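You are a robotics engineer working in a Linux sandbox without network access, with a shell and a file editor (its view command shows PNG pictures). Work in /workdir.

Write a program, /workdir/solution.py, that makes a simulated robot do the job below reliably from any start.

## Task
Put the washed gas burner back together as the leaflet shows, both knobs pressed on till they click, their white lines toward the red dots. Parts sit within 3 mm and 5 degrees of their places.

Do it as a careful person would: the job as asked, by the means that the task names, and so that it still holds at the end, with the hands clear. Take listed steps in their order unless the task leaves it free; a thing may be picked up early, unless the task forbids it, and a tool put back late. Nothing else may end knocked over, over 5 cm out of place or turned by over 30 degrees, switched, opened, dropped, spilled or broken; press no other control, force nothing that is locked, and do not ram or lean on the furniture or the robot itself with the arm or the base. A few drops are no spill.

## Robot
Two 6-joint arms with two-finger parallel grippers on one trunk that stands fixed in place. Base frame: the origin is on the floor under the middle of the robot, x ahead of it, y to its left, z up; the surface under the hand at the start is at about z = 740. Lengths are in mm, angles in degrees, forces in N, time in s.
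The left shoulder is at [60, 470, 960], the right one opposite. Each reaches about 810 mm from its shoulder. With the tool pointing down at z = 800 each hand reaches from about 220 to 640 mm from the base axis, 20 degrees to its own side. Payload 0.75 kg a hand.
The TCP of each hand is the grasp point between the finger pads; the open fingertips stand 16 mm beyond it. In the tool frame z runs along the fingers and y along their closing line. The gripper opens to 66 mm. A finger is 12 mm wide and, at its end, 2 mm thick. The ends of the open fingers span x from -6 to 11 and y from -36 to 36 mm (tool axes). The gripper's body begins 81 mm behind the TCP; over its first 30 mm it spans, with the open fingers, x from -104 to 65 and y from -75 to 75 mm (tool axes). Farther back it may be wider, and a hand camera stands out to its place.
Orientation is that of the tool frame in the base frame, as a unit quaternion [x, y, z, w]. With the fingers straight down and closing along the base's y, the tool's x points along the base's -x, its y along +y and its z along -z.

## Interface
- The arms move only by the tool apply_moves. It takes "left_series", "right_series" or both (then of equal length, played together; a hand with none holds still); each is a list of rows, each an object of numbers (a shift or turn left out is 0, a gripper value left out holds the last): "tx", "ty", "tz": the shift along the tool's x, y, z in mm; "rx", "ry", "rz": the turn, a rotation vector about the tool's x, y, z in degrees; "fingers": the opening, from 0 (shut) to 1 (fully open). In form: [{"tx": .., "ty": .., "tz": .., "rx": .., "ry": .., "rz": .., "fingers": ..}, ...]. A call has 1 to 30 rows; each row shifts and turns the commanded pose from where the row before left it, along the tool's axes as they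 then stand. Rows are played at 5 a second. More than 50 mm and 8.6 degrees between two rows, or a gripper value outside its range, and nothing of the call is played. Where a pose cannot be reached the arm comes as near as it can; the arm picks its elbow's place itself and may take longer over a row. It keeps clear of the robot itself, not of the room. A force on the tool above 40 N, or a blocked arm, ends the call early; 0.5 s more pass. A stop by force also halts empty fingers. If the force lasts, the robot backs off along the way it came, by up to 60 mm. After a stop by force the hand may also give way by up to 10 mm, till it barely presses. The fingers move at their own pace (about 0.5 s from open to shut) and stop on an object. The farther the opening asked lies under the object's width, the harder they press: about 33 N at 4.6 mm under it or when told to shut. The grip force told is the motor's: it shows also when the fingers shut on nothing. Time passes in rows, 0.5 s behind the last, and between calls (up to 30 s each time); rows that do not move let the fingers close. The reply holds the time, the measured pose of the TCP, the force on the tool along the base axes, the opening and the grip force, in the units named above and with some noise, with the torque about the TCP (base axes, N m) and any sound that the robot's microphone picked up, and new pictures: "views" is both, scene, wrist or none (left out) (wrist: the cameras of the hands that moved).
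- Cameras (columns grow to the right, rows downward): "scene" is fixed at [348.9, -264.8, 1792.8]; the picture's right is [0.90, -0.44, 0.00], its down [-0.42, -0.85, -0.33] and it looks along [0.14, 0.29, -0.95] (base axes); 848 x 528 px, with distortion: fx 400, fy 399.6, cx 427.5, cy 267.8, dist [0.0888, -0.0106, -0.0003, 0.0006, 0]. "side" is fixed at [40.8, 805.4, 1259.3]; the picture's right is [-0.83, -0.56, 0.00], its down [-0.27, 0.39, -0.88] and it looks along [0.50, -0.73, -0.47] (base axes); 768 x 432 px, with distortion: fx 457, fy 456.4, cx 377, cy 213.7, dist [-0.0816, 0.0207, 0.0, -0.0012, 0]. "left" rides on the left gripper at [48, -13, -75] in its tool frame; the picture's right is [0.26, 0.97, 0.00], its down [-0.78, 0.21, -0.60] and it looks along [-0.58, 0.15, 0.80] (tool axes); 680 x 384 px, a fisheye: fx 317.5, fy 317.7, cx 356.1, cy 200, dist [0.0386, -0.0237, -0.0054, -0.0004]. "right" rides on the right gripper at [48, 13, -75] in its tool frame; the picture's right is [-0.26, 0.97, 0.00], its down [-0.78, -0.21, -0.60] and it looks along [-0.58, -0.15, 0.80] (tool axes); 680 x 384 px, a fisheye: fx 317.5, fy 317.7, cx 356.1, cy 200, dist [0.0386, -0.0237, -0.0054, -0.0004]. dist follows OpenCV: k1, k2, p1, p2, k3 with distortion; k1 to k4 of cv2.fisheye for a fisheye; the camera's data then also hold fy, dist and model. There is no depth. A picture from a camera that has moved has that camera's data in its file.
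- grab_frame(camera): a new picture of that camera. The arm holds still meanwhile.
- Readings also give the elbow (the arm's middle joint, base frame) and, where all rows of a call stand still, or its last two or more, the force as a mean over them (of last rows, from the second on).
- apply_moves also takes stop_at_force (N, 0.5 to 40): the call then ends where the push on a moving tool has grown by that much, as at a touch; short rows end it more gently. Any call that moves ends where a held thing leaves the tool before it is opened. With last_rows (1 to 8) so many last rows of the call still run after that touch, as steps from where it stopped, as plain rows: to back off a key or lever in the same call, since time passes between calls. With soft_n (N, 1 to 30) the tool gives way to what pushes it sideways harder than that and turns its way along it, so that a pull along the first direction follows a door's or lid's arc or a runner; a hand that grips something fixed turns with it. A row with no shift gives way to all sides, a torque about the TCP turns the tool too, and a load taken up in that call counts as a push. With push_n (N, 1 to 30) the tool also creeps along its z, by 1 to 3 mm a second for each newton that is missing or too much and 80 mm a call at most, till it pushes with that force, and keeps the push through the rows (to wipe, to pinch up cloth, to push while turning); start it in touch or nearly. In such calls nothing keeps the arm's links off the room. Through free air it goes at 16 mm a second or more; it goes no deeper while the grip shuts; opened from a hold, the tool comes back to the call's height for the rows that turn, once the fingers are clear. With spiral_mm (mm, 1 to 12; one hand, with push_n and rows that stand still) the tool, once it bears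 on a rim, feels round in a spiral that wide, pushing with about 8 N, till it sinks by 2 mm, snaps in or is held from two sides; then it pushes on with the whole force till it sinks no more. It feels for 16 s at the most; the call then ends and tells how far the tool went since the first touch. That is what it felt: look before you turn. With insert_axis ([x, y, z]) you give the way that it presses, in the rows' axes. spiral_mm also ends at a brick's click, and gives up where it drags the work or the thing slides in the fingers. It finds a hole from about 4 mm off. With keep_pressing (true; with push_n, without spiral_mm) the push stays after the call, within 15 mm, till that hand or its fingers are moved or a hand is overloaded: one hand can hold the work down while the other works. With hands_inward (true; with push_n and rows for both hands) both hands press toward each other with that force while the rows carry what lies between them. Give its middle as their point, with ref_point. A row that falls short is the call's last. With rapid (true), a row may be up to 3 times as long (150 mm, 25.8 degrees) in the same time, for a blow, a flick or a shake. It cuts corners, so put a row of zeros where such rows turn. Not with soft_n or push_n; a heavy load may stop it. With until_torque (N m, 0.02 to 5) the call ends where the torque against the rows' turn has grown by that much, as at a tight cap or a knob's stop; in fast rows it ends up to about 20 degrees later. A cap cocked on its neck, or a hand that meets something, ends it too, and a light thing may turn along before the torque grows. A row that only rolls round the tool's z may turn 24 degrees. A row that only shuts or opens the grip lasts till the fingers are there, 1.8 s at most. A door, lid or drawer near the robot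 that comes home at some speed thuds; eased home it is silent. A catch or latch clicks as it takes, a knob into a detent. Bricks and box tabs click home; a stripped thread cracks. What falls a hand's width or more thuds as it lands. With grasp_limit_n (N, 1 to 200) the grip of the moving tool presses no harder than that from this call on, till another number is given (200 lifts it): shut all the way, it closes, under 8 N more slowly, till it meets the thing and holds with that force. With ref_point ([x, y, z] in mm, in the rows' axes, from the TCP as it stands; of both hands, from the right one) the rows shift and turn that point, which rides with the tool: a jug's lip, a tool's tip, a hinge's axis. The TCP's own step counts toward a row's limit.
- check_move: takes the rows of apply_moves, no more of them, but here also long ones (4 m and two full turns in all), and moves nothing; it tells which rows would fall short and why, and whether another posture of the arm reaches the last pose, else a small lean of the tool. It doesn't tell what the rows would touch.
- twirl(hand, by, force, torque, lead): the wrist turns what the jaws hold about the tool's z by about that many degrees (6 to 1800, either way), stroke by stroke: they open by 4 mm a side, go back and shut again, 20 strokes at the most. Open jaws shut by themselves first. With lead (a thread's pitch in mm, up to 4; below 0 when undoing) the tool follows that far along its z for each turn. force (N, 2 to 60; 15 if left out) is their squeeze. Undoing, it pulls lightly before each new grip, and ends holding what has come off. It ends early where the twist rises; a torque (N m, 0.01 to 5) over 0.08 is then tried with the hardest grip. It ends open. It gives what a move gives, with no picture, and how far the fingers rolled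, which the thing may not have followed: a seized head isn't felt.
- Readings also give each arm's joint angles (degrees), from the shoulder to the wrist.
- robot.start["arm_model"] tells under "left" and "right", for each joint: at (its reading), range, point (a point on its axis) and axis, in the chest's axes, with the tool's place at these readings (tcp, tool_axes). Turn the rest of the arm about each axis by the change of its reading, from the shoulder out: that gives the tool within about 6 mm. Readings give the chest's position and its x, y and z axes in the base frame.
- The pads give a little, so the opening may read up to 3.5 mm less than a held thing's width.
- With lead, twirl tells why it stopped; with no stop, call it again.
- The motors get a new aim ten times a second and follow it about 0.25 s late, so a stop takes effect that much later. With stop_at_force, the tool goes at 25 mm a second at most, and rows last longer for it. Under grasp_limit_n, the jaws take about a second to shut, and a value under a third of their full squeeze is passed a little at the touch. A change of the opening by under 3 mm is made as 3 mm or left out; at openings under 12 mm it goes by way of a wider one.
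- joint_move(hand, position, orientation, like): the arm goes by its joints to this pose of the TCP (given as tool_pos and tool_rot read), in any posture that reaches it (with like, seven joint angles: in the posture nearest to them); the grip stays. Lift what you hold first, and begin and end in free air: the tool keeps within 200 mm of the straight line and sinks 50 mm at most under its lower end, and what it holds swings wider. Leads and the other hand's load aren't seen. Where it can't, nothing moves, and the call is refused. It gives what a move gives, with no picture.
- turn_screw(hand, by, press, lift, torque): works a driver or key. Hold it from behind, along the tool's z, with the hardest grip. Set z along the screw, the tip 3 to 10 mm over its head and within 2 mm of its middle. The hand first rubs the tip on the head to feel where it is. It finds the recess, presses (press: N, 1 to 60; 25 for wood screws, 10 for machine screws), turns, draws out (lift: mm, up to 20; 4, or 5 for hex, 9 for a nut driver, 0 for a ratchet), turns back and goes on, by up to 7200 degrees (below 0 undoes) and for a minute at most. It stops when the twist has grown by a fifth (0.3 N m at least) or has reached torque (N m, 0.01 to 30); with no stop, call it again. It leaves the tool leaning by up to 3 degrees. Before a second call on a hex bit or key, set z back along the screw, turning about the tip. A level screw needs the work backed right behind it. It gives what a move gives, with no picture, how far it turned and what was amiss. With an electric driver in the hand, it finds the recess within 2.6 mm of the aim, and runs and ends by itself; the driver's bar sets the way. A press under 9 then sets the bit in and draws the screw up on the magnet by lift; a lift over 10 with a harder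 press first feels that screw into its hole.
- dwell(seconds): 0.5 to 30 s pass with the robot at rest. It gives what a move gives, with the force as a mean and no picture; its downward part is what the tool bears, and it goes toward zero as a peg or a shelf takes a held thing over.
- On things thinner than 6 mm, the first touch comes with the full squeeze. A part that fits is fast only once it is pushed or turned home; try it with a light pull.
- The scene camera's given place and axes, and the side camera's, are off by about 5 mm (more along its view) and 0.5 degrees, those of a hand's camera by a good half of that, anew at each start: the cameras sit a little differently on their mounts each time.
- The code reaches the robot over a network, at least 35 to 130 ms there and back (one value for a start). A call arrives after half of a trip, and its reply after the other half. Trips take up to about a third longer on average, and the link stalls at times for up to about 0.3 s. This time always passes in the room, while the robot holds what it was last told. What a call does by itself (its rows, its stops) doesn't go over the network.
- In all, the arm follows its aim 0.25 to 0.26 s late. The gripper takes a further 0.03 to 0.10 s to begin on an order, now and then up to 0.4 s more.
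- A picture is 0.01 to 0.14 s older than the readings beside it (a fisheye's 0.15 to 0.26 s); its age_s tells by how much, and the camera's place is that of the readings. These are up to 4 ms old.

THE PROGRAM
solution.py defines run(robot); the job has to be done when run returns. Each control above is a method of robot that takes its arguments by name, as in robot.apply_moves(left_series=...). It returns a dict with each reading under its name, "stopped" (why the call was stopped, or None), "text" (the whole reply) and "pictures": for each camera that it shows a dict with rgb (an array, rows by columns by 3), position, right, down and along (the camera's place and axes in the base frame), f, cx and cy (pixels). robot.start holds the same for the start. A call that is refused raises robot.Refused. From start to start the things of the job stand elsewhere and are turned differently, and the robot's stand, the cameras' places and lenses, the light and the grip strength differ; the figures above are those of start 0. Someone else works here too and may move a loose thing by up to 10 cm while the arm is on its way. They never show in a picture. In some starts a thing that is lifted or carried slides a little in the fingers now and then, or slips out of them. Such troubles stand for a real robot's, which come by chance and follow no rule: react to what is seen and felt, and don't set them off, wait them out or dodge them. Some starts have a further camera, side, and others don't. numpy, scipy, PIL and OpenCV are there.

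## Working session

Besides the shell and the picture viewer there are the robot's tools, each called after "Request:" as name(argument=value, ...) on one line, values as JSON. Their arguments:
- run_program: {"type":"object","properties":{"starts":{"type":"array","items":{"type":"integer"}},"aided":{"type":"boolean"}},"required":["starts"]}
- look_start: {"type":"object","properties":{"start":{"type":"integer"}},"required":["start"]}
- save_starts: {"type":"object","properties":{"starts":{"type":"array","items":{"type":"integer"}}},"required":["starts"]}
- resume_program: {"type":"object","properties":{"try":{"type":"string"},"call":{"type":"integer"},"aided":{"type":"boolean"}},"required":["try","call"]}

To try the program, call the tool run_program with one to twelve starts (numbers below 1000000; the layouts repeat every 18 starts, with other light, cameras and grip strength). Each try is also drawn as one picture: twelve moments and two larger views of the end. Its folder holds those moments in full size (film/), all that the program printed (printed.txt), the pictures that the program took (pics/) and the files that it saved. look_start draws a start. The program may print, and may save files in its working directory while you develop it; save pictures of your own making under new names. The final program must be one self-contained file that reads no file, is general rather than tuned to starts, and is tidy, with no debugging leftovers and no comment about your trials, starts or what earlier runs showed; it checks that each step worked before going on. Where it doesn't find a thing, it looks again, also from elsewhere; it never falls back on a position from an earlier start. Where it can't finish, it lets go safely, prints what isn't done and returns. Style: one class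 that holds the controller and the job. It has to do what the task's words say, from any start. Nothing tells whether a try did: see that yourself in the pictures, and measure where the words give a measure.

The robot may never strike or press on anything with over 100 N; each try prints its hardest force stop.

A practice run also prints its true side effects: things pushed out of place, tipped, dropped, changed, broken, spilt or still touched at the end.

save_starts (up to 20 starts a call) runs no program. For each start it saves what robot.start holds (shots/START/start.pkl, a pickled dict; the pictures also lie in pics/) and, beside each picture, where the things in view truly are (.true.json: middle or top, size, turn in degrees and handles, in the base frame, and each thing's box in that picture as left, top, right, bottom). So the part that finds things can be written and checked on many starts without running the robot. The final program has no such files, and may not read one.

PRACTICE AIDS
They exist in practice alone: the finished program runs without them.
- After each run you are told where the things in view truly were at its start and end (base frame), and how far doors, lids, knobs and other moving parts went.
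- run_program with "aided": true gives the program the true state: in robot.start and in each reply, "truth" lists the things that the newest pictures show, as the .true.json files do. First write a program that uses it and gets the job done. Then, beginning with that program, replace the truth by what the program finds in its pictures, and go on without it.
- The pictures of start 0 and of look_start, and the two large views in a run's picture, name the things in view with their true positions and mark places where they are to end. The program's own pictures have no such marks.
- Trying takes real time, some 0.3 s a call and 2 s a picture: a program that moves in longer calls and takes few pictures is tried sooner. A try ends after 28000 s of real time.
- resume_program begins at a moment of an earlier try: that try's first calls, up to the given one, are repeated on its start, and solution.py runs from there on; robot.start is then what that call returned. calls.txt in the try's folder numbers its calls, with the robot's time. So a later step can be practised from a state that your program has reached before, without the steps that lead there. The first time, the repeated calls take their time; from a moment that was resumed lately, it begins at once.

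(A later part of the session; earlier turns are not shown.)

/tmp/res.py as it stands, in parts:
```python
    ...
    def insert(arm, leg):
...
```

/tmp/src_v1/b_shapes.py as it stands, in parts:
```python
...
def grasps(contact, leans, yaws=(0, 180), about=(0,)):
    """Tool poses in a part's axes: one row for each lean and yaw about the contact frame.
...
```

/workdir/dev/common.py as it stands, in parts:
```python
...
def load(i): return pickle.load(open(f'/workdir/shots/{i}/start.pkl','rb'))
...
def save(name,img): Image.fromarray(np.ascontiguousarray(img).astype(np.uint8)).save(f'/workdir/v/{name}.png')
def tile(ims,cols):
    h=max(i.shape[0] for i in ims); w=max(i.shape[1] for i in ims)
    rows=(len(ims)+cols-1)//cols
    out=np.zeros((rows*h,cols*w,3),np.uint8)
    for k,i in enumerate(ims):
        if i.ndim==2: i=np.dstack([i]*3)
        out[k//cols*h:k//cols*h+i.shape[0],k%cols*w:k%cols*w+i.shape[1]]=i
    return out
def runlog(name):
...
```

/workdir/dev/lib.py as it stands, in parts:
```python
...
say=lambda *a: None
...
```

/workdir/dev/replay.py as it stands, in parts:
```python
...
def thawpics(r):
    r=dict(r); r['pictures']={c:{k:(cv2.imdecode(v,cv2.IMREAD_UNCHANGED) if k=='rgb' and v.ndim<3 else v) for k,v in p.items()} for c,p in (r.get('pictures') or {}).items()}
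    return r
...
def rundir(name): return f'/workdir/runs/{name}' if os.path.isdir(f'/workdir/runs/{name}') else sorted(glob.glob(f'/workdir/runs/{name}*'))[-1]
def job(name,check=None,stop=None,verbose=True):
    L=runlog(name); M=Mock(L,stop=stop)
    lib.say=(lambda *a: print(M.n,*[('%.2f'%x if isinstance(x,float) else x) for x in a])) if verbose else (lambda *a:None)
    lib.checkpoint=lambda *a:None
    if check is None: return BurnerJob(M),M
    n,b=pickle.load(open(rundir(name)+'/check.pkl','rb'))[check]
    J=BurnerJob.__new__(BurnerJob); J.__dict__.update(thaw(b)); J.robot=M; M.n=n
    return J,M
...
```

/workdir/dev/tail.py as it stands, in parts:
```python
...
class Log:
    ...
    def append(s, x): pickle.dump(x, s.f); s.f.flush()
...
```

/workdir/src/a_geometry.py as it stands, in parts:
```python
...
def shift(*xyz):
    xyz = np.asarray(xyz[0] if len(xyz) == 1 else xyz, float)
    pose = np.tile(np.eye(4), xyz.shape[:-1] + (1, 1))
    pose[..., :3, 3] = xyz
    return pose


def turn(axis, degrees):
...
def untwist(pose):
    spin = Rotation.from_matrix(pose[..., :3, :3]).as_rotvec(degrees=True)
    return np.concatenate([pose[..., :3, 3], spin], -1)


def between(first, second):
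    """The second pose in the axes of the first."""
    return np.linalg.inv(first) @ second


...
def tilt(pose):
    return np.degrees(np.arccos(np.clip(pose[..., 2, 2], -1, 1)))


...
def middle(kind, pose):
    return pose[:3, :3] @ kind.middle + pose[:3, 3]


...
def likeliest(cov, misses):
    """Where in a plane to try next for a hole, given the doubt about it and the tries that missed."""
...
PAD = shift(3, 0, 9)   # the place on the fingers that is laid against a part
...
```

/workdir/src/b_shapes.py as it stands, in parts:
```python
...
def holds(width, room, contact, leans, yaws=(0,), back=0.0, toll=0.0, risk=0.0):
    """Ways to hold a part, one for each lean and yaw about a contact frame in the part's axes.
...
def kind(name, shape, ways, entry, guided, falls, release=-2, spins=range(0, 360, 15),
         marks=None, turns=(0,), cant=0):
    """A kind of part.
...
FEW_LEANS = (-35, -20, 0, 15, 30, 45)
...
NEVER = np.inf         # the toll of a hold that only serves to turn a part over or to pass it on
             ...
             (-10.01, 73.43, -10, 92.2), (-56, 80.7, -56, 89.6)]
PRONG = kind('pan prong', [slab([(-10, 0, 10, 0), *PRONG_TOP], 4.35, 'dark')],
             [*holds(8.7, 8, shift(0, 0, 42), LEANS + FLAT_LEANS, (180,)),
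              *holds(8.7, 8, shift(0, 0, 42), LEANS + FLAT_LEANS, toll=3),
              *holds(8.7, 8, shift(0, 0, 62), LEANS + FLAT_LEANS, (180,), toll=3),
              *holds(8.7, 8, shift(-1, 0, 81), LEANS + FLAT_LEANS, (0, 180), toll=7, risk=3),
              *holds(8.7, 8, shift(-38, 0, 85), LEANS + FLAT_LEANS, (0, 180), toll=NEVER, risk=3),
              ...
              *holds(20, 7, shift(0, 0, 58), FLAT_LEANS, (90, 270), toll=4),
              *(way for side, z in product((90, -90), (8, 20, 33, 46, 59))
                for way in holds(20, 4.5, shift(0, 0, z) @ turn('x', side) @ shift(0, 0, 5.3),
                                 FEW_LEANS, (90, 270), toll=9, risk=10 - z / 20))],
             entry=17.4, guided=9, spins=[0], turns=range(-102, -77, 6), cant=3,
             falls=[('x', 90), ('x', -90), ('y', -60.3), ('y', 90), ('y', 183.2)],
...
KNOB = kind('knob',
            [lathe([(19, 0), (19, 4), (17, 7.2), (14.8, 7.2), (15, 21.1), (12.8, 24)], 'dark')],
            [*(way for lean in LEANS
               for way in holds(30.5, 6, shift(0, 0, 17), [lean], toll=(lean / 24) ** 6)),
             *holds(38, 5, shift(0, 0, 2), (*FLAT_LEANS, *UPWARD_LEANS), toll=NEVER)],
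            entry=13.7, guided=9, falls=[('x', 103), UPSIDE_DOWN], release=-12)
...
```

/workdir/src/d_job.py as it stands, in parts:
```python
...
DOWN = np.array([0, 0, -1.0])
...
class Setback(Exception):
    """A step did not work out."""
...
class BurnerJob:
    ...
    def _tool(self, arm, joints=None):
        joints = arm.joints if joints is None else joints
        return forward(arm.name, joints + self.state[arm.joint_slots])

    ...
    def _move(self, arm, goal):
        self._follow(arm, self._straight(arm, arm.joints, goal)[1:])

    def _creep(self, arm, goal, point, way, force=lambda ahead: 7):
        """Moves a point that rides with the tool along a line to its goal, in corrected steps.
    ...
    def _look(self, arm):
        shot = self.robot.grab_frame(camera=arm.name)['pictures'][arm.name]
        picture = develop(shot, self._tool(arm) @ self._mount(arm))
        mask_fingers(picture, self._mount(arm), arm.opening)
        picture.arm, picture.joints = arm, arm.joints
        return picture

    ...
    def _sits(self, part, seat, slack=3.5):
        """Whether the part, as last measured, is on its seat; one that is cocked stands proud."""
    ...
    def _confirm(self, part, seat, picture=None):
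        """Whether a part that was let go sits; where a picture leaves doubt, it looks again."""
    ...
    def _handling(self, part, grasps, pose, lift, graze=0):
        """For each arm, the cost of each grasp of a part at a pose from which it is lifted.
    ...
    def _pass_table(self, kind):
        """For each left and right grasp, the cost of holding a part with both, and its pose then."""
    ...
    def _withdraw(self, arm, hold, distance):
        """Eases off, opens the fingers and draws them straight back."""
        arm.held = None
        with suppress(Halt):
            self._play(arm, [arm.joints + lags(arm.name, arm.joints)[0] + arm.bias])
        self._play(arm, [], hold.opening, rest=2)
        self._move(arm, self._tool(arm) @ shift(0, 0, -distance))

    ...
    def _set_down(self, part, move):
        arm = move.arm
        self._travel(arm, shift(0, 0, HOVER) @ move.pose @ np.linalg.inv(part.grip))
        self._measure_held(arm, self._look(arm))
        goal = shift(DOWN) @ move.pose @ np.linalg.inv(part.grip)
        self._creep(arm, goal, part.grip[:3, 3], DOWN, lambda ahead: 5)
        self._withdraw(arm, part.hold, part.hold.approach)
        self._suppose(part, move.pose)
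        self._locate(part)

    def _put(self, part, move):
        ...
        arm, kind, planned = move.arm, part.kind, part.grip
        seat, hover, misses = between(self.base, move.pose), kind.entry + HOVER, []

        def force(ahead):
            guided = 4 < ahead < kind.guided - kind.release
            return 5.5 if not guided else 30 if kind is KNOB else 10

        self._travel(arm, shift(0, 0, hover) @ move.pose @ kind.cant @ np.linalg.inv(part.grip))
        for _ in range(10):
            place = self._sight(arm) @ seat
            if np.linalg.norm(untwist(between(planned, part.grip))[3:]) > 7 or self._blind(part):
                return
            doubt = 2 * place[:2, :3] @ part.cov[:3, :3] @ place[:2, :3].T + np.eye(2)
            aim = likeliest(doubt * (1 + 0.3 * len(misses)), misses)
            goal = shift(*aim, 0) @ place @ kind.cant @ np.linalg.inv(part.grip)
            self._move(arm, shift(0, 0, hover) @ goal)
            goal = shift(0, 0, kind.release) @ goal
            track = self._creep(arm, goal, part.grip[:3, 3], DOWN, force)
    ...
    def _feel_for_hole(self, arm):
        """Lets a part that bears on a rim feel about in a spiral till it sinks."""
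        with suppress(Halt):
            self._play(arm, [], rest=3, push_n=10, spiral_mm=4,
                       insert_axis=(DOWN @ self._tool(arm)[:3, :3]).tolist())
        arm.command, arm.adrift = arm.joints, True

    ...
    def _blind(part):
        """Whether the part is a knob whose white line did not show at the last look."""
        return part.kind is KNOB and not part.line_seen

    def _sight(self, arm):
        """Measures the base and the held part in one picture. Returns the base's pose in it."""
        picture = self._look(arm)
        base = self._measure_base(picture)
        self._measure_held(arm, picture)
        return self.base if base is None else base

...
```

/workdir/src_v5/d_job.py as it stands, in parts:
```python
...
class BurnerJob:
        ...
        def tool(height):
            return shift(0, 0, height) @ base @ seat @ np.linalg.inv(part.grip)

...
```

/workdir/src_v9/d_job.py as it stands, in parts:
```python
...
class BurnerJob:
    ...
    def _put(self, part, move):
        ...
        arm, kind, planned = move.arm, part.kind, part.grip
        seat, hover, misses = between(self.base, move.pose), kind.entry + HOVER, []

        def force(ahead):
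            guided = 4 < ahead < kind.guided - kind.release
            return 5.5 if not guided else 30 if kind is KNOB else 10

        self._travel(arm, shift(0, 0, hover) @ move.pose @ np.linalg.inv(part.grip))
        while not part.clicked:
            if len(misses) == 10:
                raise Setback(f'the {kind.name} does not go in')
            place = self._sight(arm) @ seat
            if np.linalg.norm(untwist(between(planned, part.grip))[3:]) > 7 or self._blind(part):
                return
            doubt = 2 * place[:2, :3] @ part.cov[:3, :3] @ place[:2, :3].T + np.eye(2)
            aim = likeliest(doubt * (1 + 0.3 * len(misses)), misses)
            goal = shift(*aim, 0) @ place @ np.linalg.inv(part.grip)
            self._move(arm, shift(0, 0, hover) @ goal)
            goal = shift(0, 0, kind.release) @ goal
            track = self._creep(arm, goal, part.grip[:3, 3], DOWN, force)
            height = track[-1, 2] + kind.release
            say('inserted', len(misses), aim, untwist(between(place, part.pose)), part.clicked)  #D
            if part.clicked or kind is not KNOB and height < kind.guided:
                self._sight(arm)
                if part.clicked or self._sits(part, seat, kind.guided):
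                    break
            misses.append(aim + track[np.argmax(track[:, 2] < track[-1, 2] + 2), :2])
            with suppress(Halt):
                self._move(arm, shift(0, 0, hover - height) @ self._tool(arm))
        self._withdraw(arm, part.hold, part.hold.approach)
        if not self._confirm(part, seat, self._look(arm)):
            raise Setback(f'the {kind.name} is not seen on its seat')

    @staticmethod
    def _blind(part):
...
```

```bash
cd /workdir; python - <<'E'
p='src/d_job.py'; s=open(p).read()
old=s[s.index("        for _ in range(10):\n            place = self._sight"):s.index("        self._withdraw(arm, part.hold, part.hold.approach)\n        if not self._confirm(part, seat, self._look(arm)):")]
new='''        while not part.clicked:
            if len(misses) == 10:
                raise Setback(f'the {kind.name} does not go in')
            place = self._sight(arm) @ seat
            if np.linalg.norm(untwist(between(planned, part.grip))[3:]) > 7 or self._blind(part):
                return
            doubt = 2 * place[:2, :3] @ part.cov[:3, :3] @ place[:2, :3].T + np.eye(2)
            aim = likeliest(doubt * (1 + 0.3 * len(misses)), misses)
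            goal = shift(*aim, 0) @ place @ kind.cant @ np.linalg.inv(part.grip)
            self._move(arm, shift(0, 0, hover) @ goal)
            track = self._creep(arm, shift(0, 0, kind.release) @ goal, part.grip[:3, 3], DOWN, force)
            say('inserted', len(misses), aim, untwist(between(place, part.pose)), part.clicked)  #D
            if part.clicked:
                break
            if kind is not KNOB and len(misses) > 1 and (part.pose - place)[2, 3] > kind.guided:
                self._feel_for_hole(arm)
                say('felt', untwist(between(place, part.pose)))  #D
            height = (part.pose - place)[2, 3]
            if kind is not KNOB and height < kind.guided:
                self._sight(arm)
                if self._sits(part, seat, kind.guided):
                    break
            misses.append(aim + track[np.argmax(track[:, 2] < track[-1, 2] + 2), :2])
            with suppress(Halt):
                self._move(arm, shift(0, 0, hover - height) @ self._tool(arm))
'''
s=s.replace(old,new); open(p,'w').write(s)
E
for s in 180:880:893 182:665:678 192:640:654; do IFS=: read a b c <<<$s; echo "== $a"; dev/n 021_start$a $b $c | grep "sought\|TRUTH\|SETB"; ls runs/021_start$a/pics | awk -F_ -v b=$b -v c=$c '$1>=b && $1<=c' | grep png | tr '\n' ' '; done; cat dev/p; sed -n 1,200p dev/replay.py
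```

```text
== 180
 893 1622 TRUTH [577.0, -199.0, 761.0] tilt 90 yaw 29.00 est [ 576.55 -207.23 758.27] 94.97 [ 0.5 -0.86 -0.09]
 893 1622 SETBACK no grasp takes the pan prong to its place
880_right.png 893_right.png == 182
 678 1157 TRUTH [737.0, -256.0, 752.0] tilt 87 yaw 170.00 est [ 735.1 -262.29 752.78] 84.55 [-0.17 -0.98 0.09]
 678 1157 SETBACK no grasp takes the pan prong to its place
678_right.png == 192
 654 1166 TRUTH [508.0, -137.0, 749.0] tilt 90 yaw 1.00 est [ 512.17 -140.68 748.53] 90.89 [ 0.05 -1. -0.02]
 654 1166 SETBACK no grasp takes the pan prong to its place
643_right.png 645_right.png 649_left.png #!/bin/bash
# dev/p RUN n1 n2 ... : tile raw pictures of those calls (nearest later grab) into v/f.png; Z=zoom C=cols
cd /workdir/dev; python - "$@" <<'P'
import sys,os
from replay import *
L=runlog(sys.argv[1]); ims=[]; z=float(os.environ.get('Z',1))
for a in sys.argv[2:]:
    n=int(a)
    while not L[n][2].get('pictures'): n+=1
    r=thawpics(L[n][2]); im=list(r['pictures'].values())[0]['rgb']
    im=(255*(im/255.)**0.7).astype(np.uint8); im=cv2.resize(im,(int(680*z),int(384*z)),interpolation=cv2.INTER_CUBIC)
    cv2.putText(im,str(n),(4,14),0,0.5,(255,255,0),1); ims.append(im)
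save('f',tile(ims,int(os.environ.get('C',2))))
P
from lib import *
import lib
def rlog(name):
    L=runlog(name)
    return L
def thawpics(r):
    r=dict(r); r['pictures']={c:{k:(cv2.imdecode(v,cv2.IMREAD_UNCHANGED) if k=='rgb' and v.ndim<3 else v) for k,v in p.items()} for c,p in (r.get('pictures') or {}).items()}
    return r
class Done(Exception): pass
class Mock:
    class Refused(Exception): pass
    def __init__(s,L,n=0,stop=None):
        s.L=L; s.n=n; s.start=thawpics(L[0][2]); s.stop=stop or len(L)-1; s.sent=[]
    def __getattr__(s,name):
        def call(**kw):
            if s.n>=s.stop: raise Done('end of log')
            s.n+=1; n,k,r=s.L[s.n]
            if n!=name: raise Done(f'diverged at {s.n}: {name} vs {n}')
            if 'refused' in r: raise s.Refused(r['refused'])
            return thawpics(r)
        return call
KINDS = dict(BOWL=BOWL, TUBE=TUBE, HEAD=HEAD, RING=RING, CROWN=CROWN, CAP=CAP, PRONG=PRONG, KNOB=KNOB)
def thaw(b):
    import io
    class U(pickle.Unpickler):
        def persistent_load(s, n): return KINDS[n]
    return U(io.BytesIO(b)).load()
def rundir(name): return f'/workdir/runs/{name}' if os.path.isdir(f'/workdir/runs/{name}') else sorted(glob.glob(f'/workdir/runs/{name}*'))[-1]
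def job(name,check=None,stop=None,verbose=True):
    L=runlog(name); M=Mock(L,stop=stop)
    lib.say=(lambda *a: print(M.n,*[('%.2f'%x if isinstance(x,float) else x) for x in a])) if verbose else (lambda *a:None)
    lib.checkpoint=lambda *a:None
    if check is None: return BurnerJob(M),M
    n,b=pickle.load(open(rundir(name)+'/check.pkl','rb'))[check]
    J=BurnerJob.__new__(BurnerJob); J.__dict__.update(thaw(b)); J.robot=M; M.n=n
    return J,M
def commands(L):
    """True commanded joints after each call, from the rows."""
    cmd={h:None for h in SHOULDERS}; out=[]
    rd=lambda r,h: np.array(r[h+'_joint angles'])[[0,1,3,4,5,6]]*JOINT_SIGNS[h]
    for h in cmd: cmd[h]=forward(h,rd(L[0][2],h))
    for i,(n,k,r) in enumerate(L):
        if 'refused' in r: continue
        if n=='joint_move':
            T=shift(k['position']); T[:3,:3]=Rotation.from_quat(k['orientation']).as_matrix(); cmd[k['hand']]=T
            out.append((i,k['hand'],backward(k['hand'],T)[None],rd(r,k['hand']),r))
        if n=='apply_moves':
            for h in cmd:
                if h+'_series' in k:
                    Q=[backward(h,cmd[h])]
                    for row in k[h+'_series']:
                        cmd[h]=cmd[h]@twist([row.get(a,0) for a in ROW]); Q.append(backward(h,cmd[h]))
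                    out.append((i,h,np.array(Q),rd(r,h),r))
    return out
FITS=[]
_fit=lib.fit
def spy(M):
    def f(picture,shape,expected,cov,start=None,others=(),reaches=(5,3,2,1.5),**k):
        r=_fit(picture,shape,expected,cov,start,others,reaches,**k); FITS.append((M.n,picture,shape,expected,r)); return r
    lib.fit=f
def sheet(calls,z=1,crop=None,cols=2,name='f',gamma=0.7,expected=True):
    ims=[]
    for n in calls:
        F=[f for f in FITS if f[0]==n]
        if not F: continue
        im=show(F[0][1],[f[4] for f in F],z,gamma)
        if expected:
            for f in F: overlay(im,f[1],f[2],f[3],z,(255,255,0))
        if crop: im=im[crop[1]*z:crop[3]*z,crop[0]*z:crop[2]*z].copy()
        cv2.putText(im,str(n),(4,14),0,0.5,(255,255,255),1); ims.append(im)
    save(name,tile(ims,cols))
def resumed(name,stop=None,verbose=True):
    """Job as it stood at the start of a resumed try."""
    import re,base64,zlib
    src=open(rundir(name)+'/solution.py').read(); L=runlog(name)
    m=re.search(r"b64decode\(b'([^']*)'",src)
    if not m:
        J,M=job(name,stop=stop,verbose=verbose); spy(M); return J,M
    n=int(re.search(r'robot.n = (\d+)',src).group(1)); L=[L[0]]*n+L
    M=Mock(L,n,stop)
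    lib.say=(lambda *a: print(M.n,*[('%.2f'%x if isinstance(x,float) else x) for x in a])) if verbose else (lambda *a:None)
    lib.checkpoint=lambda *a:None
    J=BurnerJob.__new__(BurnerJob); J.__dict__.update(thaw(zlib.decompress(base64.b64decode(m.group(1))))); J.robot=M; spy(M)
    return J,M
def play(f,*a):
    try: f(*a)
    except (Done,Setback) as e: print('ended:',repr(e))
def replay_body(run,stop=None):
    import re
    J,M=resumed(run,stop)
    src=open(rundir(run)+'/solution.py').read()
    body=src[src.index('job.robot = robot; robot.n'):].split('\n',1)[1]
    import textwrap
    g=dict(vars(lib)); g.update(job=J,robot=M,say=lib.say,checkpoint=lambda *a:None)
    play(exec,textwrap.dedent(body),g)
    return J,M
def fromcheck(run,check,stop,verbose=False):
    J,M=job(run,check,stop=stop,verbose=verbose); spy(M)
    play(J._assemble)
    return J,M
HELD=[]
def spy_held():
    orig=BurnerJob._measure_held
    def f(self,arm,picture):
        before=self._tool(arm)@arm.held.grip
        orig(self,arm,picture); HELD.append((self.robot.n,picture,arm.held.kind,before,arm.held.pose.copy(),self._tool(arm),self.base,arm.held.grasp,self._screens(arm.held)))
    BurnerJob._measure_held=f
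def heldsheet(calls,z=2,crop=(200,0,540,330),cols=2):
    ims=[]
    for n in calls:
        h=[h for h in HELD if h[0]==n][0]
        im=show(h[1],[],z); overlay(im,h[1],h[2].shape,h[3],z,(255,255,0)); overlay(im,h[1],h[2].shape,h[4],z,(0,255,0)); overlay(im,h[1],BASE,h[6],z,(255,0,0))
        if crop: im=im[crop[1]*z:crop[3]*z,crop[0]*z:crop[2]*z].copy()
        cv2.putText(im,str(n),(4,14),0,0.5,(255,255,255),1); ims.append(im)
    save('f',tile(ims,cols))
def with_drops(run):
    """Makes _pick repeat the harness's deliberate drops of that run."""
    import re
    marks={int(l.split()[0]) for l in open(rundir(run)+'/notes.txt') if 'TESTDROP' in l}
    orig=getattr(BurnerJob,'_pick0',BurnerJob._pick); BurnerJob._pick0=orig
    def f(self,part,move):
        orig(self,part,move); arm=move.arm
        if arm.held and self.robot.n+1 in marks:
            self._play(arm,[],None,1); arm.command=arm.joints+lags(arm.name,arm.joints)[0]
            arm.held,part.dropped,part.known=None,True,False
            self._play(arm,[],part.hold.width+16,rest=3); part.pose=self._grounded(part.kind,part.pose)
            raise Setback('test drop')
    BurnerJob._pick=f
_fromcheck=fromcheck
def fromcheck(run,check,stop,verbose=False):
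    with_drops(run); return _fromcheck(run,check,stop,verbose)
```

```bash
cd /workdir; python - <<'E'
import sys; sys.path.insert(0,'dev')
from replay import *
ims=[]
for run,ns in (('021_start180',(889,893)),('021_start182',(674,678)),('021_start192',(650,654))):
    L=runlog(run)
    for n in ns:
        while not L[n][2].get('pictures'): n+=1
        r=thawpics(L[n][2]); im=list(r['pictures'].values())[0]['rgb']
        im=(255*(im/255.)**0.7).astype(np.uint8); im=cv2.resize(im,(952,538),interpolation=cv2.INTER_CUBIC)
        cv2.putText(im,f'{run} {n}',(4,14),0,0.5,(255,255,0),1); ims.append(im)
save('f',tile(ims,2))
E
```

```text
(no output)
```

View /workdir/v/f.png

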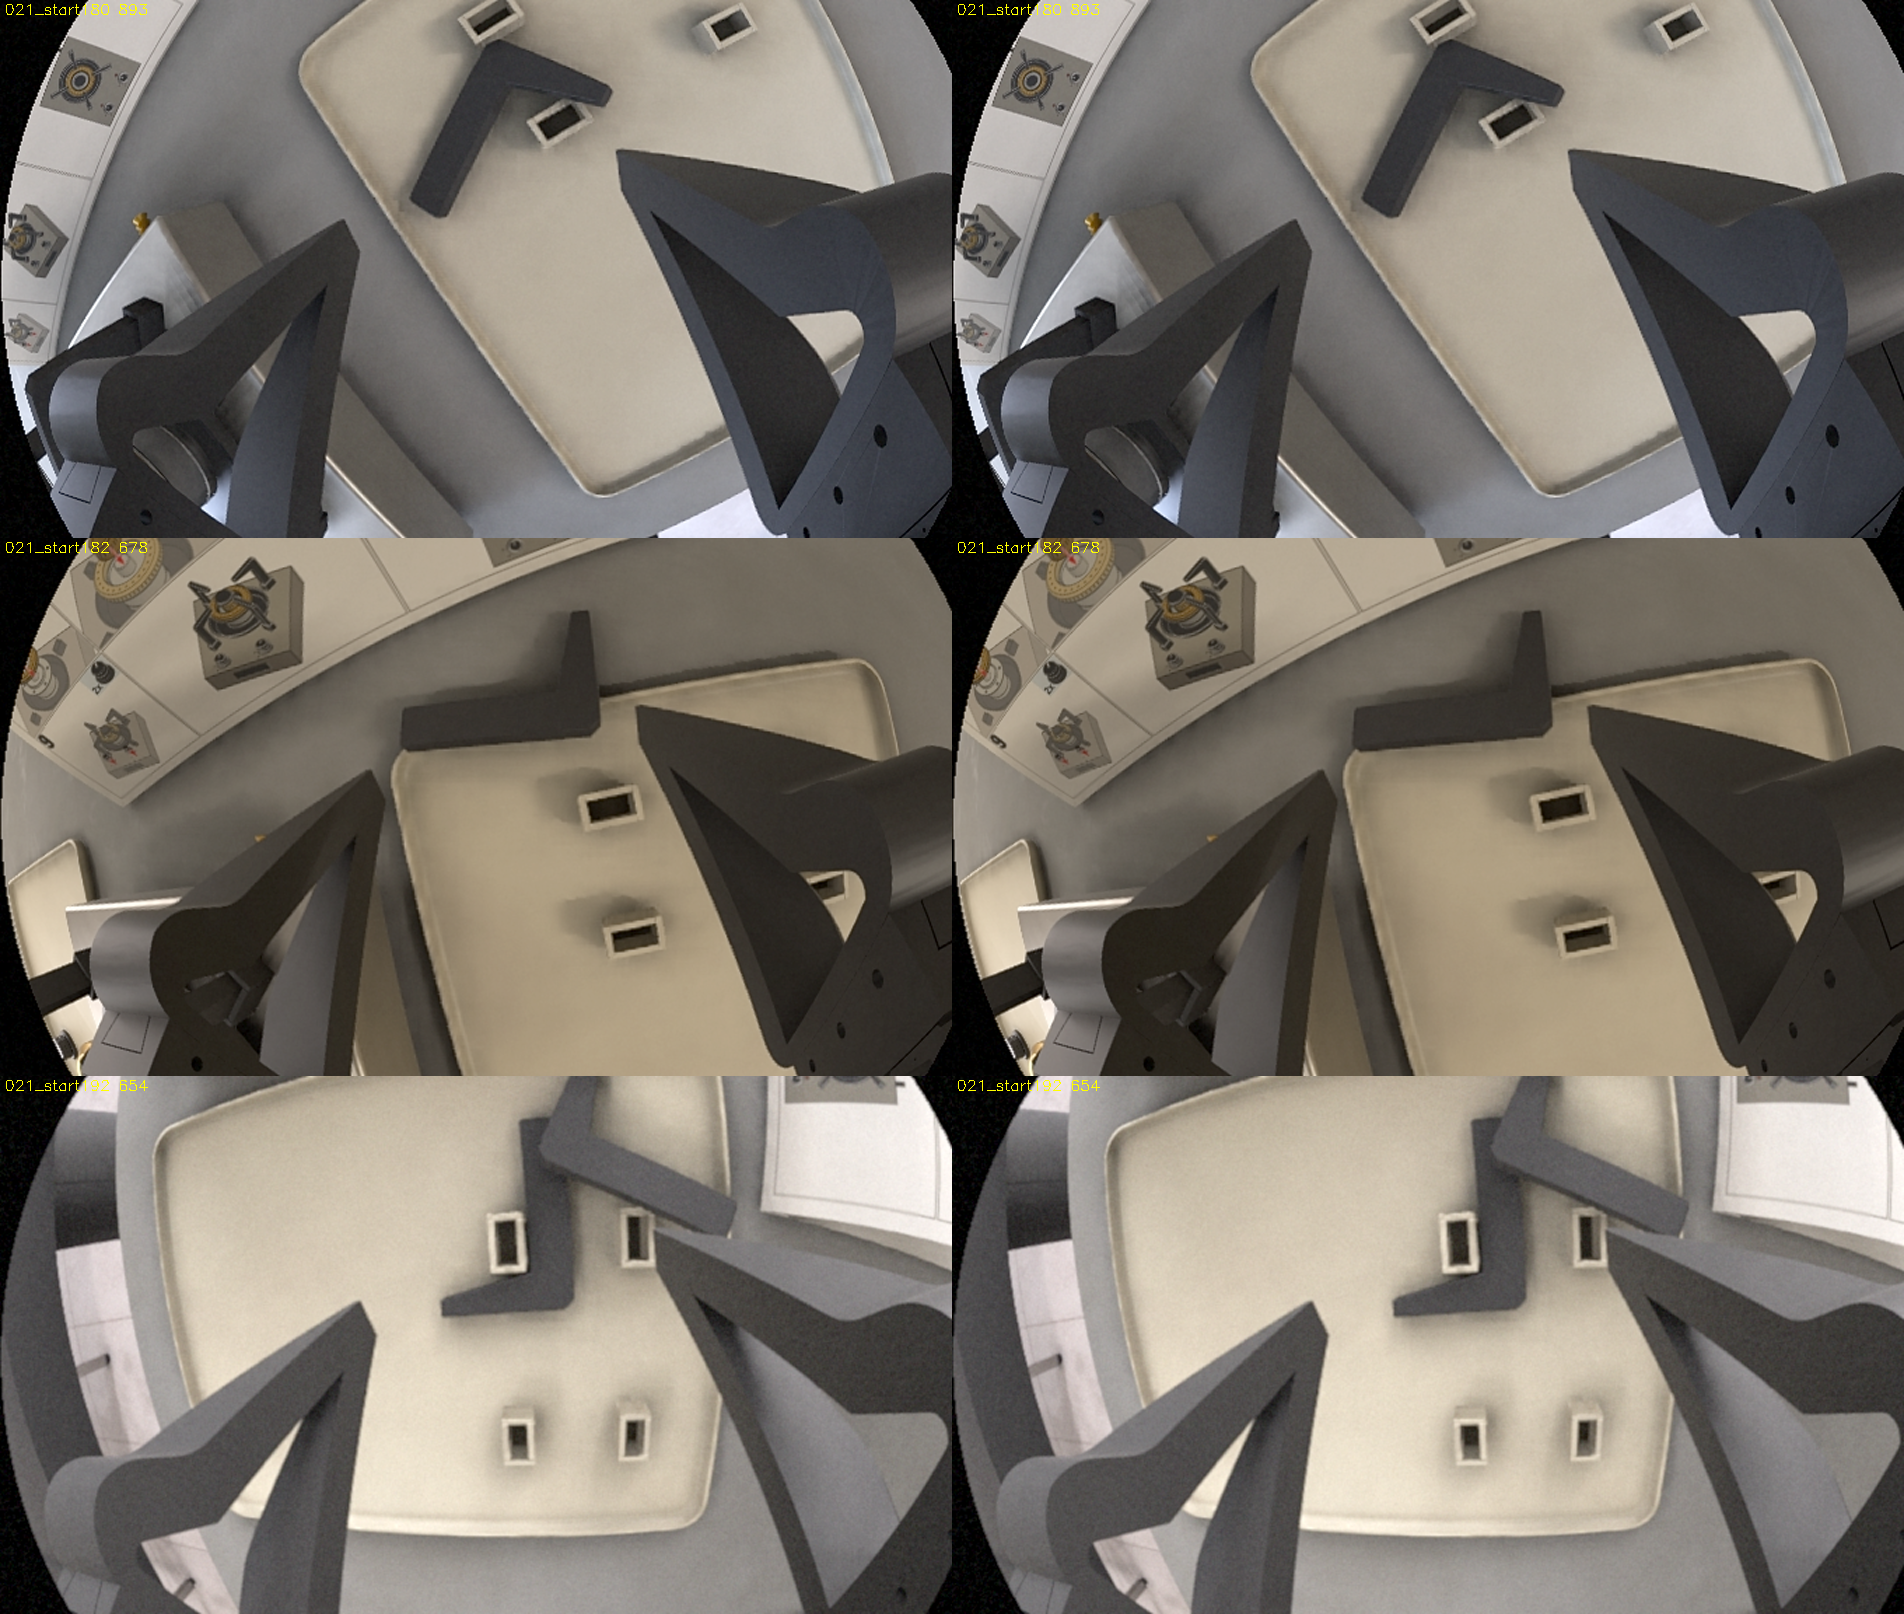

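```bash
cd /workdir/dev; cat collect.py; cat > /tmp/p1.py <<'E'
import sys; sys.path.insert(0,'/workdir/dev')
from held import *
for run in ('021_start180','021_start182','021_start192'):
    for d in pickle.load(open(f'/workdir/dev/data/{run}.pkl','rb')):
        if d['what']!='held': print(run,{k:v for k,v in d.items() if k!='state'})
E
python /tmp/p1.py | cut -c1-200
```

```text
"""collect.py RUN : replays a run and stores the job's state before each held measurement / plan / placed measurement"""
from replay import *
import io
def freeze(d):
    class P(pickle.Pickler):
        def persistent_id(s, o):
            for n, k in KINDS.items():
                if o is k: return n
    f = io.BytesIO(); P(f).dump(d); return f.getvalue()
def state(J):
    d={k:v for k,v in vars(J).items() if k!='robot'}; d['pass_tables']={}; d['views']=[]
    return freeze(d)
run=sys.argv[1]; OUT=[]
with_drops(run)
oh=BurnerJob._measure_held
def mh(self,arm,picture):
    s=state(self); oh(self,arm,picture)
    OUT.append(dict(what='held',n=self.robot.n,state=s,arm=arm.index,kind=arm.held.kind.name,pic_pose=picture.pose,after=arm.held.grip.copy(),cov=arm.held.cov))
BurnerJob._measure_held=mh
ol=BurnerJob._locate
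def loc(self,part):
    fell=part.dropped
    s=state(self) if fell else None; n0=self.robot.n
    try: ol(self,part)
    finally:
        if fell: OUT.append(dict(what='fell',n0=n0,n=self.robot.n,before=s,state=state(self),kind=part.kind.name,index=[p is part for p in self.parts].index(True)))
BurnerJob._locate=loc
checks=pickle.load(open(rundir(run)+'/check.pkl','rb'))
names=['prepared']+list(range(12)); tables={}
for a,b in zip(names,names[1:]+[12]):
    if a not in checks: break
    J,M=job(run,a,stop=checks[b][0] if b in checks else None,verbose=False); J.pass_tables=tables
    try: J._fit_part(*STEPS[J.done])
    except (Done,Setback) as e: print(run,a,'ended',repr(e),M.n,flush=True)
os.makedirs('/workdir/dev/data',exist_ok=True)
pickle.dump(OUT,open(f'/workdir/dev/data/{run}.pkl','wb')); print(run,len(OUT))
021_start180 {'what': 'fell', 'n0': 131, 'n': 143, 'before': b'\x80\x04\x95\xd4\x0e\x01\x00\x00\x00\x00\x00}\x94(\x8c\x04arms\x94]\x94(\x8c\x05types\x94\x8c\x0fSimpleNamespace\x94\x93\x94)R\x94}\x94(\
021_start180 {'what': 'fell', 'n0': 292, 'n': 298, 'before': b'\x80\x04\x95\xe5\x13\x01\x00\x00\x00\x00\x00}\x94(\x8c\x04arms\x94]\x94(\x8c\x05types\x94\x8c\x0fSimpleNamespace\x94\x93\x94)R\x94}\x94(\
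021_start180 {'what': 'fell', 'n0': 314, 'n': 321, 'before': b'\x80\x04\x95\x02\x14\x01\x00\x00\x00\x00\x00}\x94(\x8c\x04arms\x94]\x94(\x8c\x05types\x94\x8c\x0fSimpleNamespace\x94\x93\x94)R\x94}\x94(\
021_start180 {'what': 'fell', 'n0': 374, 'n': 380, 'before': b'\x80\x04\x95\xe5\x13\x01\x00\x00\x00\x00\x00}\x94(\x8c\x04arms\x94]\x94(\x8c\x05types\x94\x8c\x0fSimpleNamespace\x94\x93\x94)R\x94}\x94(\
021_start180 {'what': 'fell', 'n0': 583, 'n': 590, 'before': b'\x80\x04\x95\xe5\x13\x01\x00\x00\x00\x00\x00}\x94(\x8c\x04arms\x94]\x94(\x8c\x05types\x94\x8c\x0fSimpleNamespace\x94\x93\x94)R\x94}\x94(\
021_start180 {'what': 'fell', 'n0': 623, 'n': 653, 'before': b'\x80\x04\x95\xe5\x13\x01\x00\x00\x00\x00\x00}\x94(\x8c\x04arms\x94]\x94(\x8c\x05types\x94\x8c\x0fSimpleNamespace\x94\x93\x94)R\x94}\x94(\
021_start180 {'what': 'fell', 'n0': 742, 'n': 748, 'before': b'\x80\x04\x95\xe5\x13\x01\x00\x00\x00\x00\x00}\x94(\x8c\x04arms\x94]\x94(\x8c\x05types\x94\x8c\x0fSimpleNamespace\x94\x93\x94)R\x94}\x94(\
021_start180 {'what': 'fell', 'n0': 960, 'n': 967, 'before': b'\x80\x04\x95\x1b\x16\x01\x00\x00\x00\x00\x00}\x94(\x8c\x04arms\x94]\x94(\x8c\x05types\x94\x8c\x0fSimpleNamespace\x94\x93\x94)R\x94}\x94(\
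021_start182 {'what': 'fell', 'n0': 165, 'n': 171, 'before': b'\x80\x04\x95\x0b\x11\x01\x00\x00\x00\x00\x00}\x94(\x8c\x04arms\x94]\x94(\x8c\x05types\x94\x8c\x0fSimpleNamespace\x94\x93\x94)R\x94}\x94(\
021_start182 {'what': 'fell', 'n0': 456, 'n': 463, 'before': b'\x80\x04\x95\xef\x13\x01\x00\x00\x00\x00\x00}\x94(\x8c\x04arms\x94]\x94(\x8c\x05types\x94\x8c\x0fSimpleNamespace\x94\x93\x94)R\x94}\x94(\
021_start182 {'what': 'fell', 'n0': 499, 'n': 506, 'before': b'\x80\x04\x95\xef\x13\x01\x00\x00\x00\x00\x00}\x94(\x8c\x04arms\x94]\x94(\x8c\x05types\x94\x8c\x0fSimpleNamespace\x94\x93\x94)R\x94}\x94(\
021_start182 {'what': 'fell', 'n0': 705, 'n': 718, 'before': b'\x80\x04\x95\xee\x13\x01\x00\x00\x00\x00\x00}\x94(\x8c\x04arms\x94]\x94(\x8c\x05types\x94\x8c\x0fSimpleNamespace\x94\x93\x94)R\x94}\x94(\
021_start182 {'what': 'fell', 'n0': 761, 'n': 767, 'before': b'\x80\x04\x95\x8d\x14\x01\x00\x00\x00\x00\x00}\x94(\x8c\x04arms\x94]\x94(\x8c\x05types\x94\x8c\x0fSimpleNamespace\x94\x93\x94)R\x94}\x94(\
021_start182 {'what': 'fell', 'n0': 785, 'n': 792, 'before': b'\x80\x04\x95"\x16\x01\x00\x00\x00\x00\x00}\x94(\x8c\x04arms\x94]\x94(\x8c\x05types\x94\x8c\x0fSimpleNamespace\x94\x93\x94)R\x94}\x94(\x8c
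021_start192 {'what': 'fell', 'n0': 300, 'n': 307, 'before': b'\x80\x04\x95\x02\x14\x01\x00\x00\x00\x00\x00}\x94(\x8c\x04arms\x94]\x94(\x8c\x05types\x94\x8c\x0fSimpleNamespace\x94\x93\x94)R\x94}\x94(\
021_start192 {'what': 'fell', 'n0': 415, 'n': 422, 'before': b'\x80\x04\x95\xe4\x13\x01\x00\x00\x00\x00\x00}\x94(\x8c\x04arms\x94]\x94(\x8c\x05types\x94\x8c\x0fSimpleNamespace\x94\x93\x94)R\x94}\x94(\
021_start192 {'what': 'fell', 'n0': 514, 'n': 521, 'before': b'\x80\x04\x95\xe4\x13\x01\x00\x00\x00\x00\x00}\x94(\x8c\x04arms\x94]\x94(\x8c\x05types\x94\x8c\x0fSimpleNamespace\x94\x93\x94)R\x94}\x94(\
021_start192 {'what': 'fell', 'n0': 560, 'n': 574, 'before': b'\x80\x04\x95\xe4\x13\x01\x00\x00\x00\x00\x00}\x94(\x8c\x04arms\x94]\x94(\x8c\x05types\x94\x8c\x0fSimpleNamespace\x94\x93\x94)R\x94}\x94(\
```

```bash
cd /workdir/dev; cat > /tmp/p1.py <<'E'
import sys; sys.path.insert(0,'/workdir/dev')
from held import *
import t_plan
def gname(k,g):
    h=k.holds[g//len(k.spins)]; c=(h.tool@PAD)[:3,3]
    return '%d/%d/%d,%d,%d'%(round(float(tilt(h.tool@turn('x',180)))),h.width,*c)
t_plan.gname=gname
def case(run,check):
    J,M=job(run,check,verbose=False)
    J.pass_tables=TABLES
    for p in J.parts:
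        p.spurned=np.zeros((2,p.kind.grasps.size//16))
    return J
TABLES={}
if __name__=='__main__':
  for run in ('021_start180','021_start182','021_start192'):
    ch=pickle.load(open(rundir(run)+'/check.pkl','rb')); print(run,{k:v[0] for k,v in ch.items()})
    J=case(run,10)
    for p in J.parts:
        if p.kind is PRONG and tilt(p.pose)>30:
            seat=p.seat; p.seat=None
            pk=J._handling(p,PRONG.grasps,p.pose,35,3).reshape(2,-1)
            print(' at',middle(PRONG,p.pose).round(),'seat',seat[:2,3].round() if seat is not None else None,'picks',[(a,gname(PRONG,g),round(pk[a,g],1)) for a,g in zip(*np.where(np.isfinite(pk)))])
            T=J._pass_table(PRONG).costs
            for a,g in zip(*np.where(np.isfinite(pk))): print('    passes',gname(PRONG,g),np.isfinite(T[g] if a==0 else T[:,g]).sum(),end=';')
            print()
E
time python /tmp/p1.py
```

```text
021_start180 {'prepared': 66, 0: 110, 1: 180, 2: 223, 3: 267, 4: 352, 5: 421, 6: 551, 7: 704, 8: 814, 9: 887, 10: 900, 11: 942, 12: 1039}
 at [ 576. -207.  759.] seat [-69.  69.] picks []

021_start182 {'prepared': 68, 0: 110, 1: 146, 2: 206, 3: 249, 4: 285, 5: 328, 6: 362, 7: 415, 8: 560, 9: 672, 10: 685, 11: 761, 12: 886}
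 at [ 735. -262.  753.] seat [-69.  69.] picks []

021_start192 {'prepared': 70, 0: 110, 1: 145, 2: 193, 3: 237, 4: 277, 5: 346, 6: 384, 7: 476, 8: 648, 9: 661, 10: 671, 11: 711, 12: 780}
 at [ 513. -141.  749.] seat [69. 69.] picks []

 at [ 583. -104.  760.] seat [-69.  69.] picks []

real	0m13.566s
user	0m11.272s
sys	0m2.482s
```

```bash
cd /workdir; python - <<'E'
p='src/b_shapes.py'; s=open(p).read()
old=s[s.index("              *(way for side, z in product((90, -90), (8, 20, 33, 46, 59))"):s.index("             entry=17.4, guided=9, spins=[0]")]
new='''              *(way for z, face in product((8, 20, 33, 46, 59), PRONG_FACES)
                for way in holds(20, 4.5, shift(0, 0, z) @ face, FEW_LEANS, (90, 270), toll=9,
                                 risk=10 - z / 20)),
              *(way for x, face in product((12, 24, 36), PRONG_FACES)
                for way in holds(18.8 - 0.215 * x, 4.5, PRONG_ARM @ shift(-x, 0, 0) @ face,
                                 FEW_LEANS, (0, 180), toll=NEVER, risk=11 + x / 10))],
'''
s=s.replace(old,new)
s=s.replace('''PRONG = kind(''','''PRONG_ARM = shift(-10, 0, 82.8) @ turn('y', 2.9)
PRONG_FACES = turn('x', np.array([90, -90])) @ shift(0, 0, 5.3)   # to take it when it lies flat
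PRONG = kind(''')
open(p,'w').write(s)
E
cd dev; time python /tmp/p1.py
```

```text
021_start180 {'prepared': 66, 0: 110, 1: 180, 2: 223, 3: 267, 4: 352, 5: 421, 6: 551, 7: 704, 8: 814, 9: 887, 10: 900, 11: 942, 12: 1039}
 at [ 576. -207.  759.] seat [-69.  69.] picks [(np.int64(1), '89/16/-21,5,83', np.float64(42.4)), (np.int64(1), '88/16/-21,5,83', np.float64(46.6)), (np.int64(1), '89/13/-33,5,84', np.float64(29.3)), (np.int64(1), '88/13/-33,5,84', np.float64(27.2)), (np.int64(1), '88/13/-33,5,84', np.float64(38.4)), (np.int64(1), '89/11/-45,5,84', np.float64(10.6)), (np.int64(1), '88/11/-45,5,84', np.float64(4.1)), (np.int64(1), '88/11/-45,5,84', np.float64(8.3))]
    passes 89/16/-21,5,83 137;    passes 88/16/-21,5,83 134;    passes 89/13/-33,5,84 163;    passes 88/13/-33,5,84 163;    passes 88/13/-33,5,84 163;    passes 89/11/-45,5,84 184;    passes 88/11/-45,5,84 187;    passes 88/11/-45,5,84 185;
021_start182 {'prepared': 68, 0: 110, 1: 146, 2: 206, 3: 249, 4: 285, 5: 328, 6: 362, 7: 415, 8: 560, 9: 672, 10: 685, 11: 761, 12: 886}
 at [ 735. -262.  753.] seat [-69.  69.] picks []

021_start192 {'prepared': 70, 0: 110, 1: 145, 2: 193, 3: 237, 4: 277, 5: 346, 6: 384, 7: 476, 8: 648, 9: 661, 10: 671, 11: 711, 12: 780}
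 at [ 513. -141.  749.] seat [69. 69.] picks [(np.int64(1), '89/13/-33,5,84', np.float64(50.1)), (np.int64(1), '88/13/-33,5,84', np.float64(49.1)), (np.int64(1), '88/13/-33,5,84', np.float64(49.7)), (np.int64(1), '89/13/-33,5,84', np.float64(46.7)), (np.int64(1), '90/11/-45,5,84', np.float64(2.3)), (np.int64(1), '89/11/-45,5,84', np.float64(1.1)), (np.int64(1), '89/11/-45,5,84', np.float64(1.9)), (np.int64(1), '88/11/-45,5,84', np.float64(4.0)), (np.int64(1), '88/11/-45,5,84', np.float64(2.7)), (np.int64(1), '89/11/-45,5,84', np.float64(1.5)), (np.int64(1), '90/11/-45,5,84', np.float64(1.7)), (np.int64(1), '91/11/-45,5,84', np.float64(4.7))]
    passes 89/13/-33,5,84 163;    passes 88/13/-33,5,84 163;    passes 88/13/-33,5,84 163;    passes 89/13/-33,5,84 158;    passes 90/11/-45,5,84 174;    passes 89/11/-45,5,84 174;    passes 89/11/-45,5,84 184;    passes 88/11/-45,5,84 187;    passes 88/11/-45,5,84 185;    passes 89/11/-45,5,84 177;    passes 90/11/-45,5,84 178;    passes 91/11/-45,5,84 165;
 at [ 583. -104.  760.] seat [-69.  69.] picks [(np.int64(1), '92/16/-21,5,83', np.float64(3.7)), (np.int64(1), '91/16/-21,5,83', np.float64(4.1)), (np.int64(1), '92/16/-21,5,83', np.float64(3.0)), (np.int64(1), '92/13/-33,5,84', np.float64(2.5)), (np.int64(1), '91/13/-33,5,84', np.float64(2.9)), (np.int64(1), '92/13/-33,5,84', np.float64(2.6)), (np.int64(1), '92/11/-45,5,84', np.float64(35.3)), (np.int64(1), '91/11/-45,5,84', np.float64(38.1)), (np.int64(1), '92/11/-45,5,84', np.float64(32.0))]
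    passes 92/16/-21,5,83 94;    passes 91/16/-21,5,83 96;    passes 92/16/-21,5,83 91;    passes 92/13/-33,5,84 90;    passes 91/13/-33,5,84 100;    passes 92/13/-33,5,84 93;    passes 92/11/-45,5,84 122;    passes 91/11/-45,5,84 125;    passes 92/11/-45,5,84 114;
real	0m18.222s
user	0m15.528s
sys	0m2.887s
```

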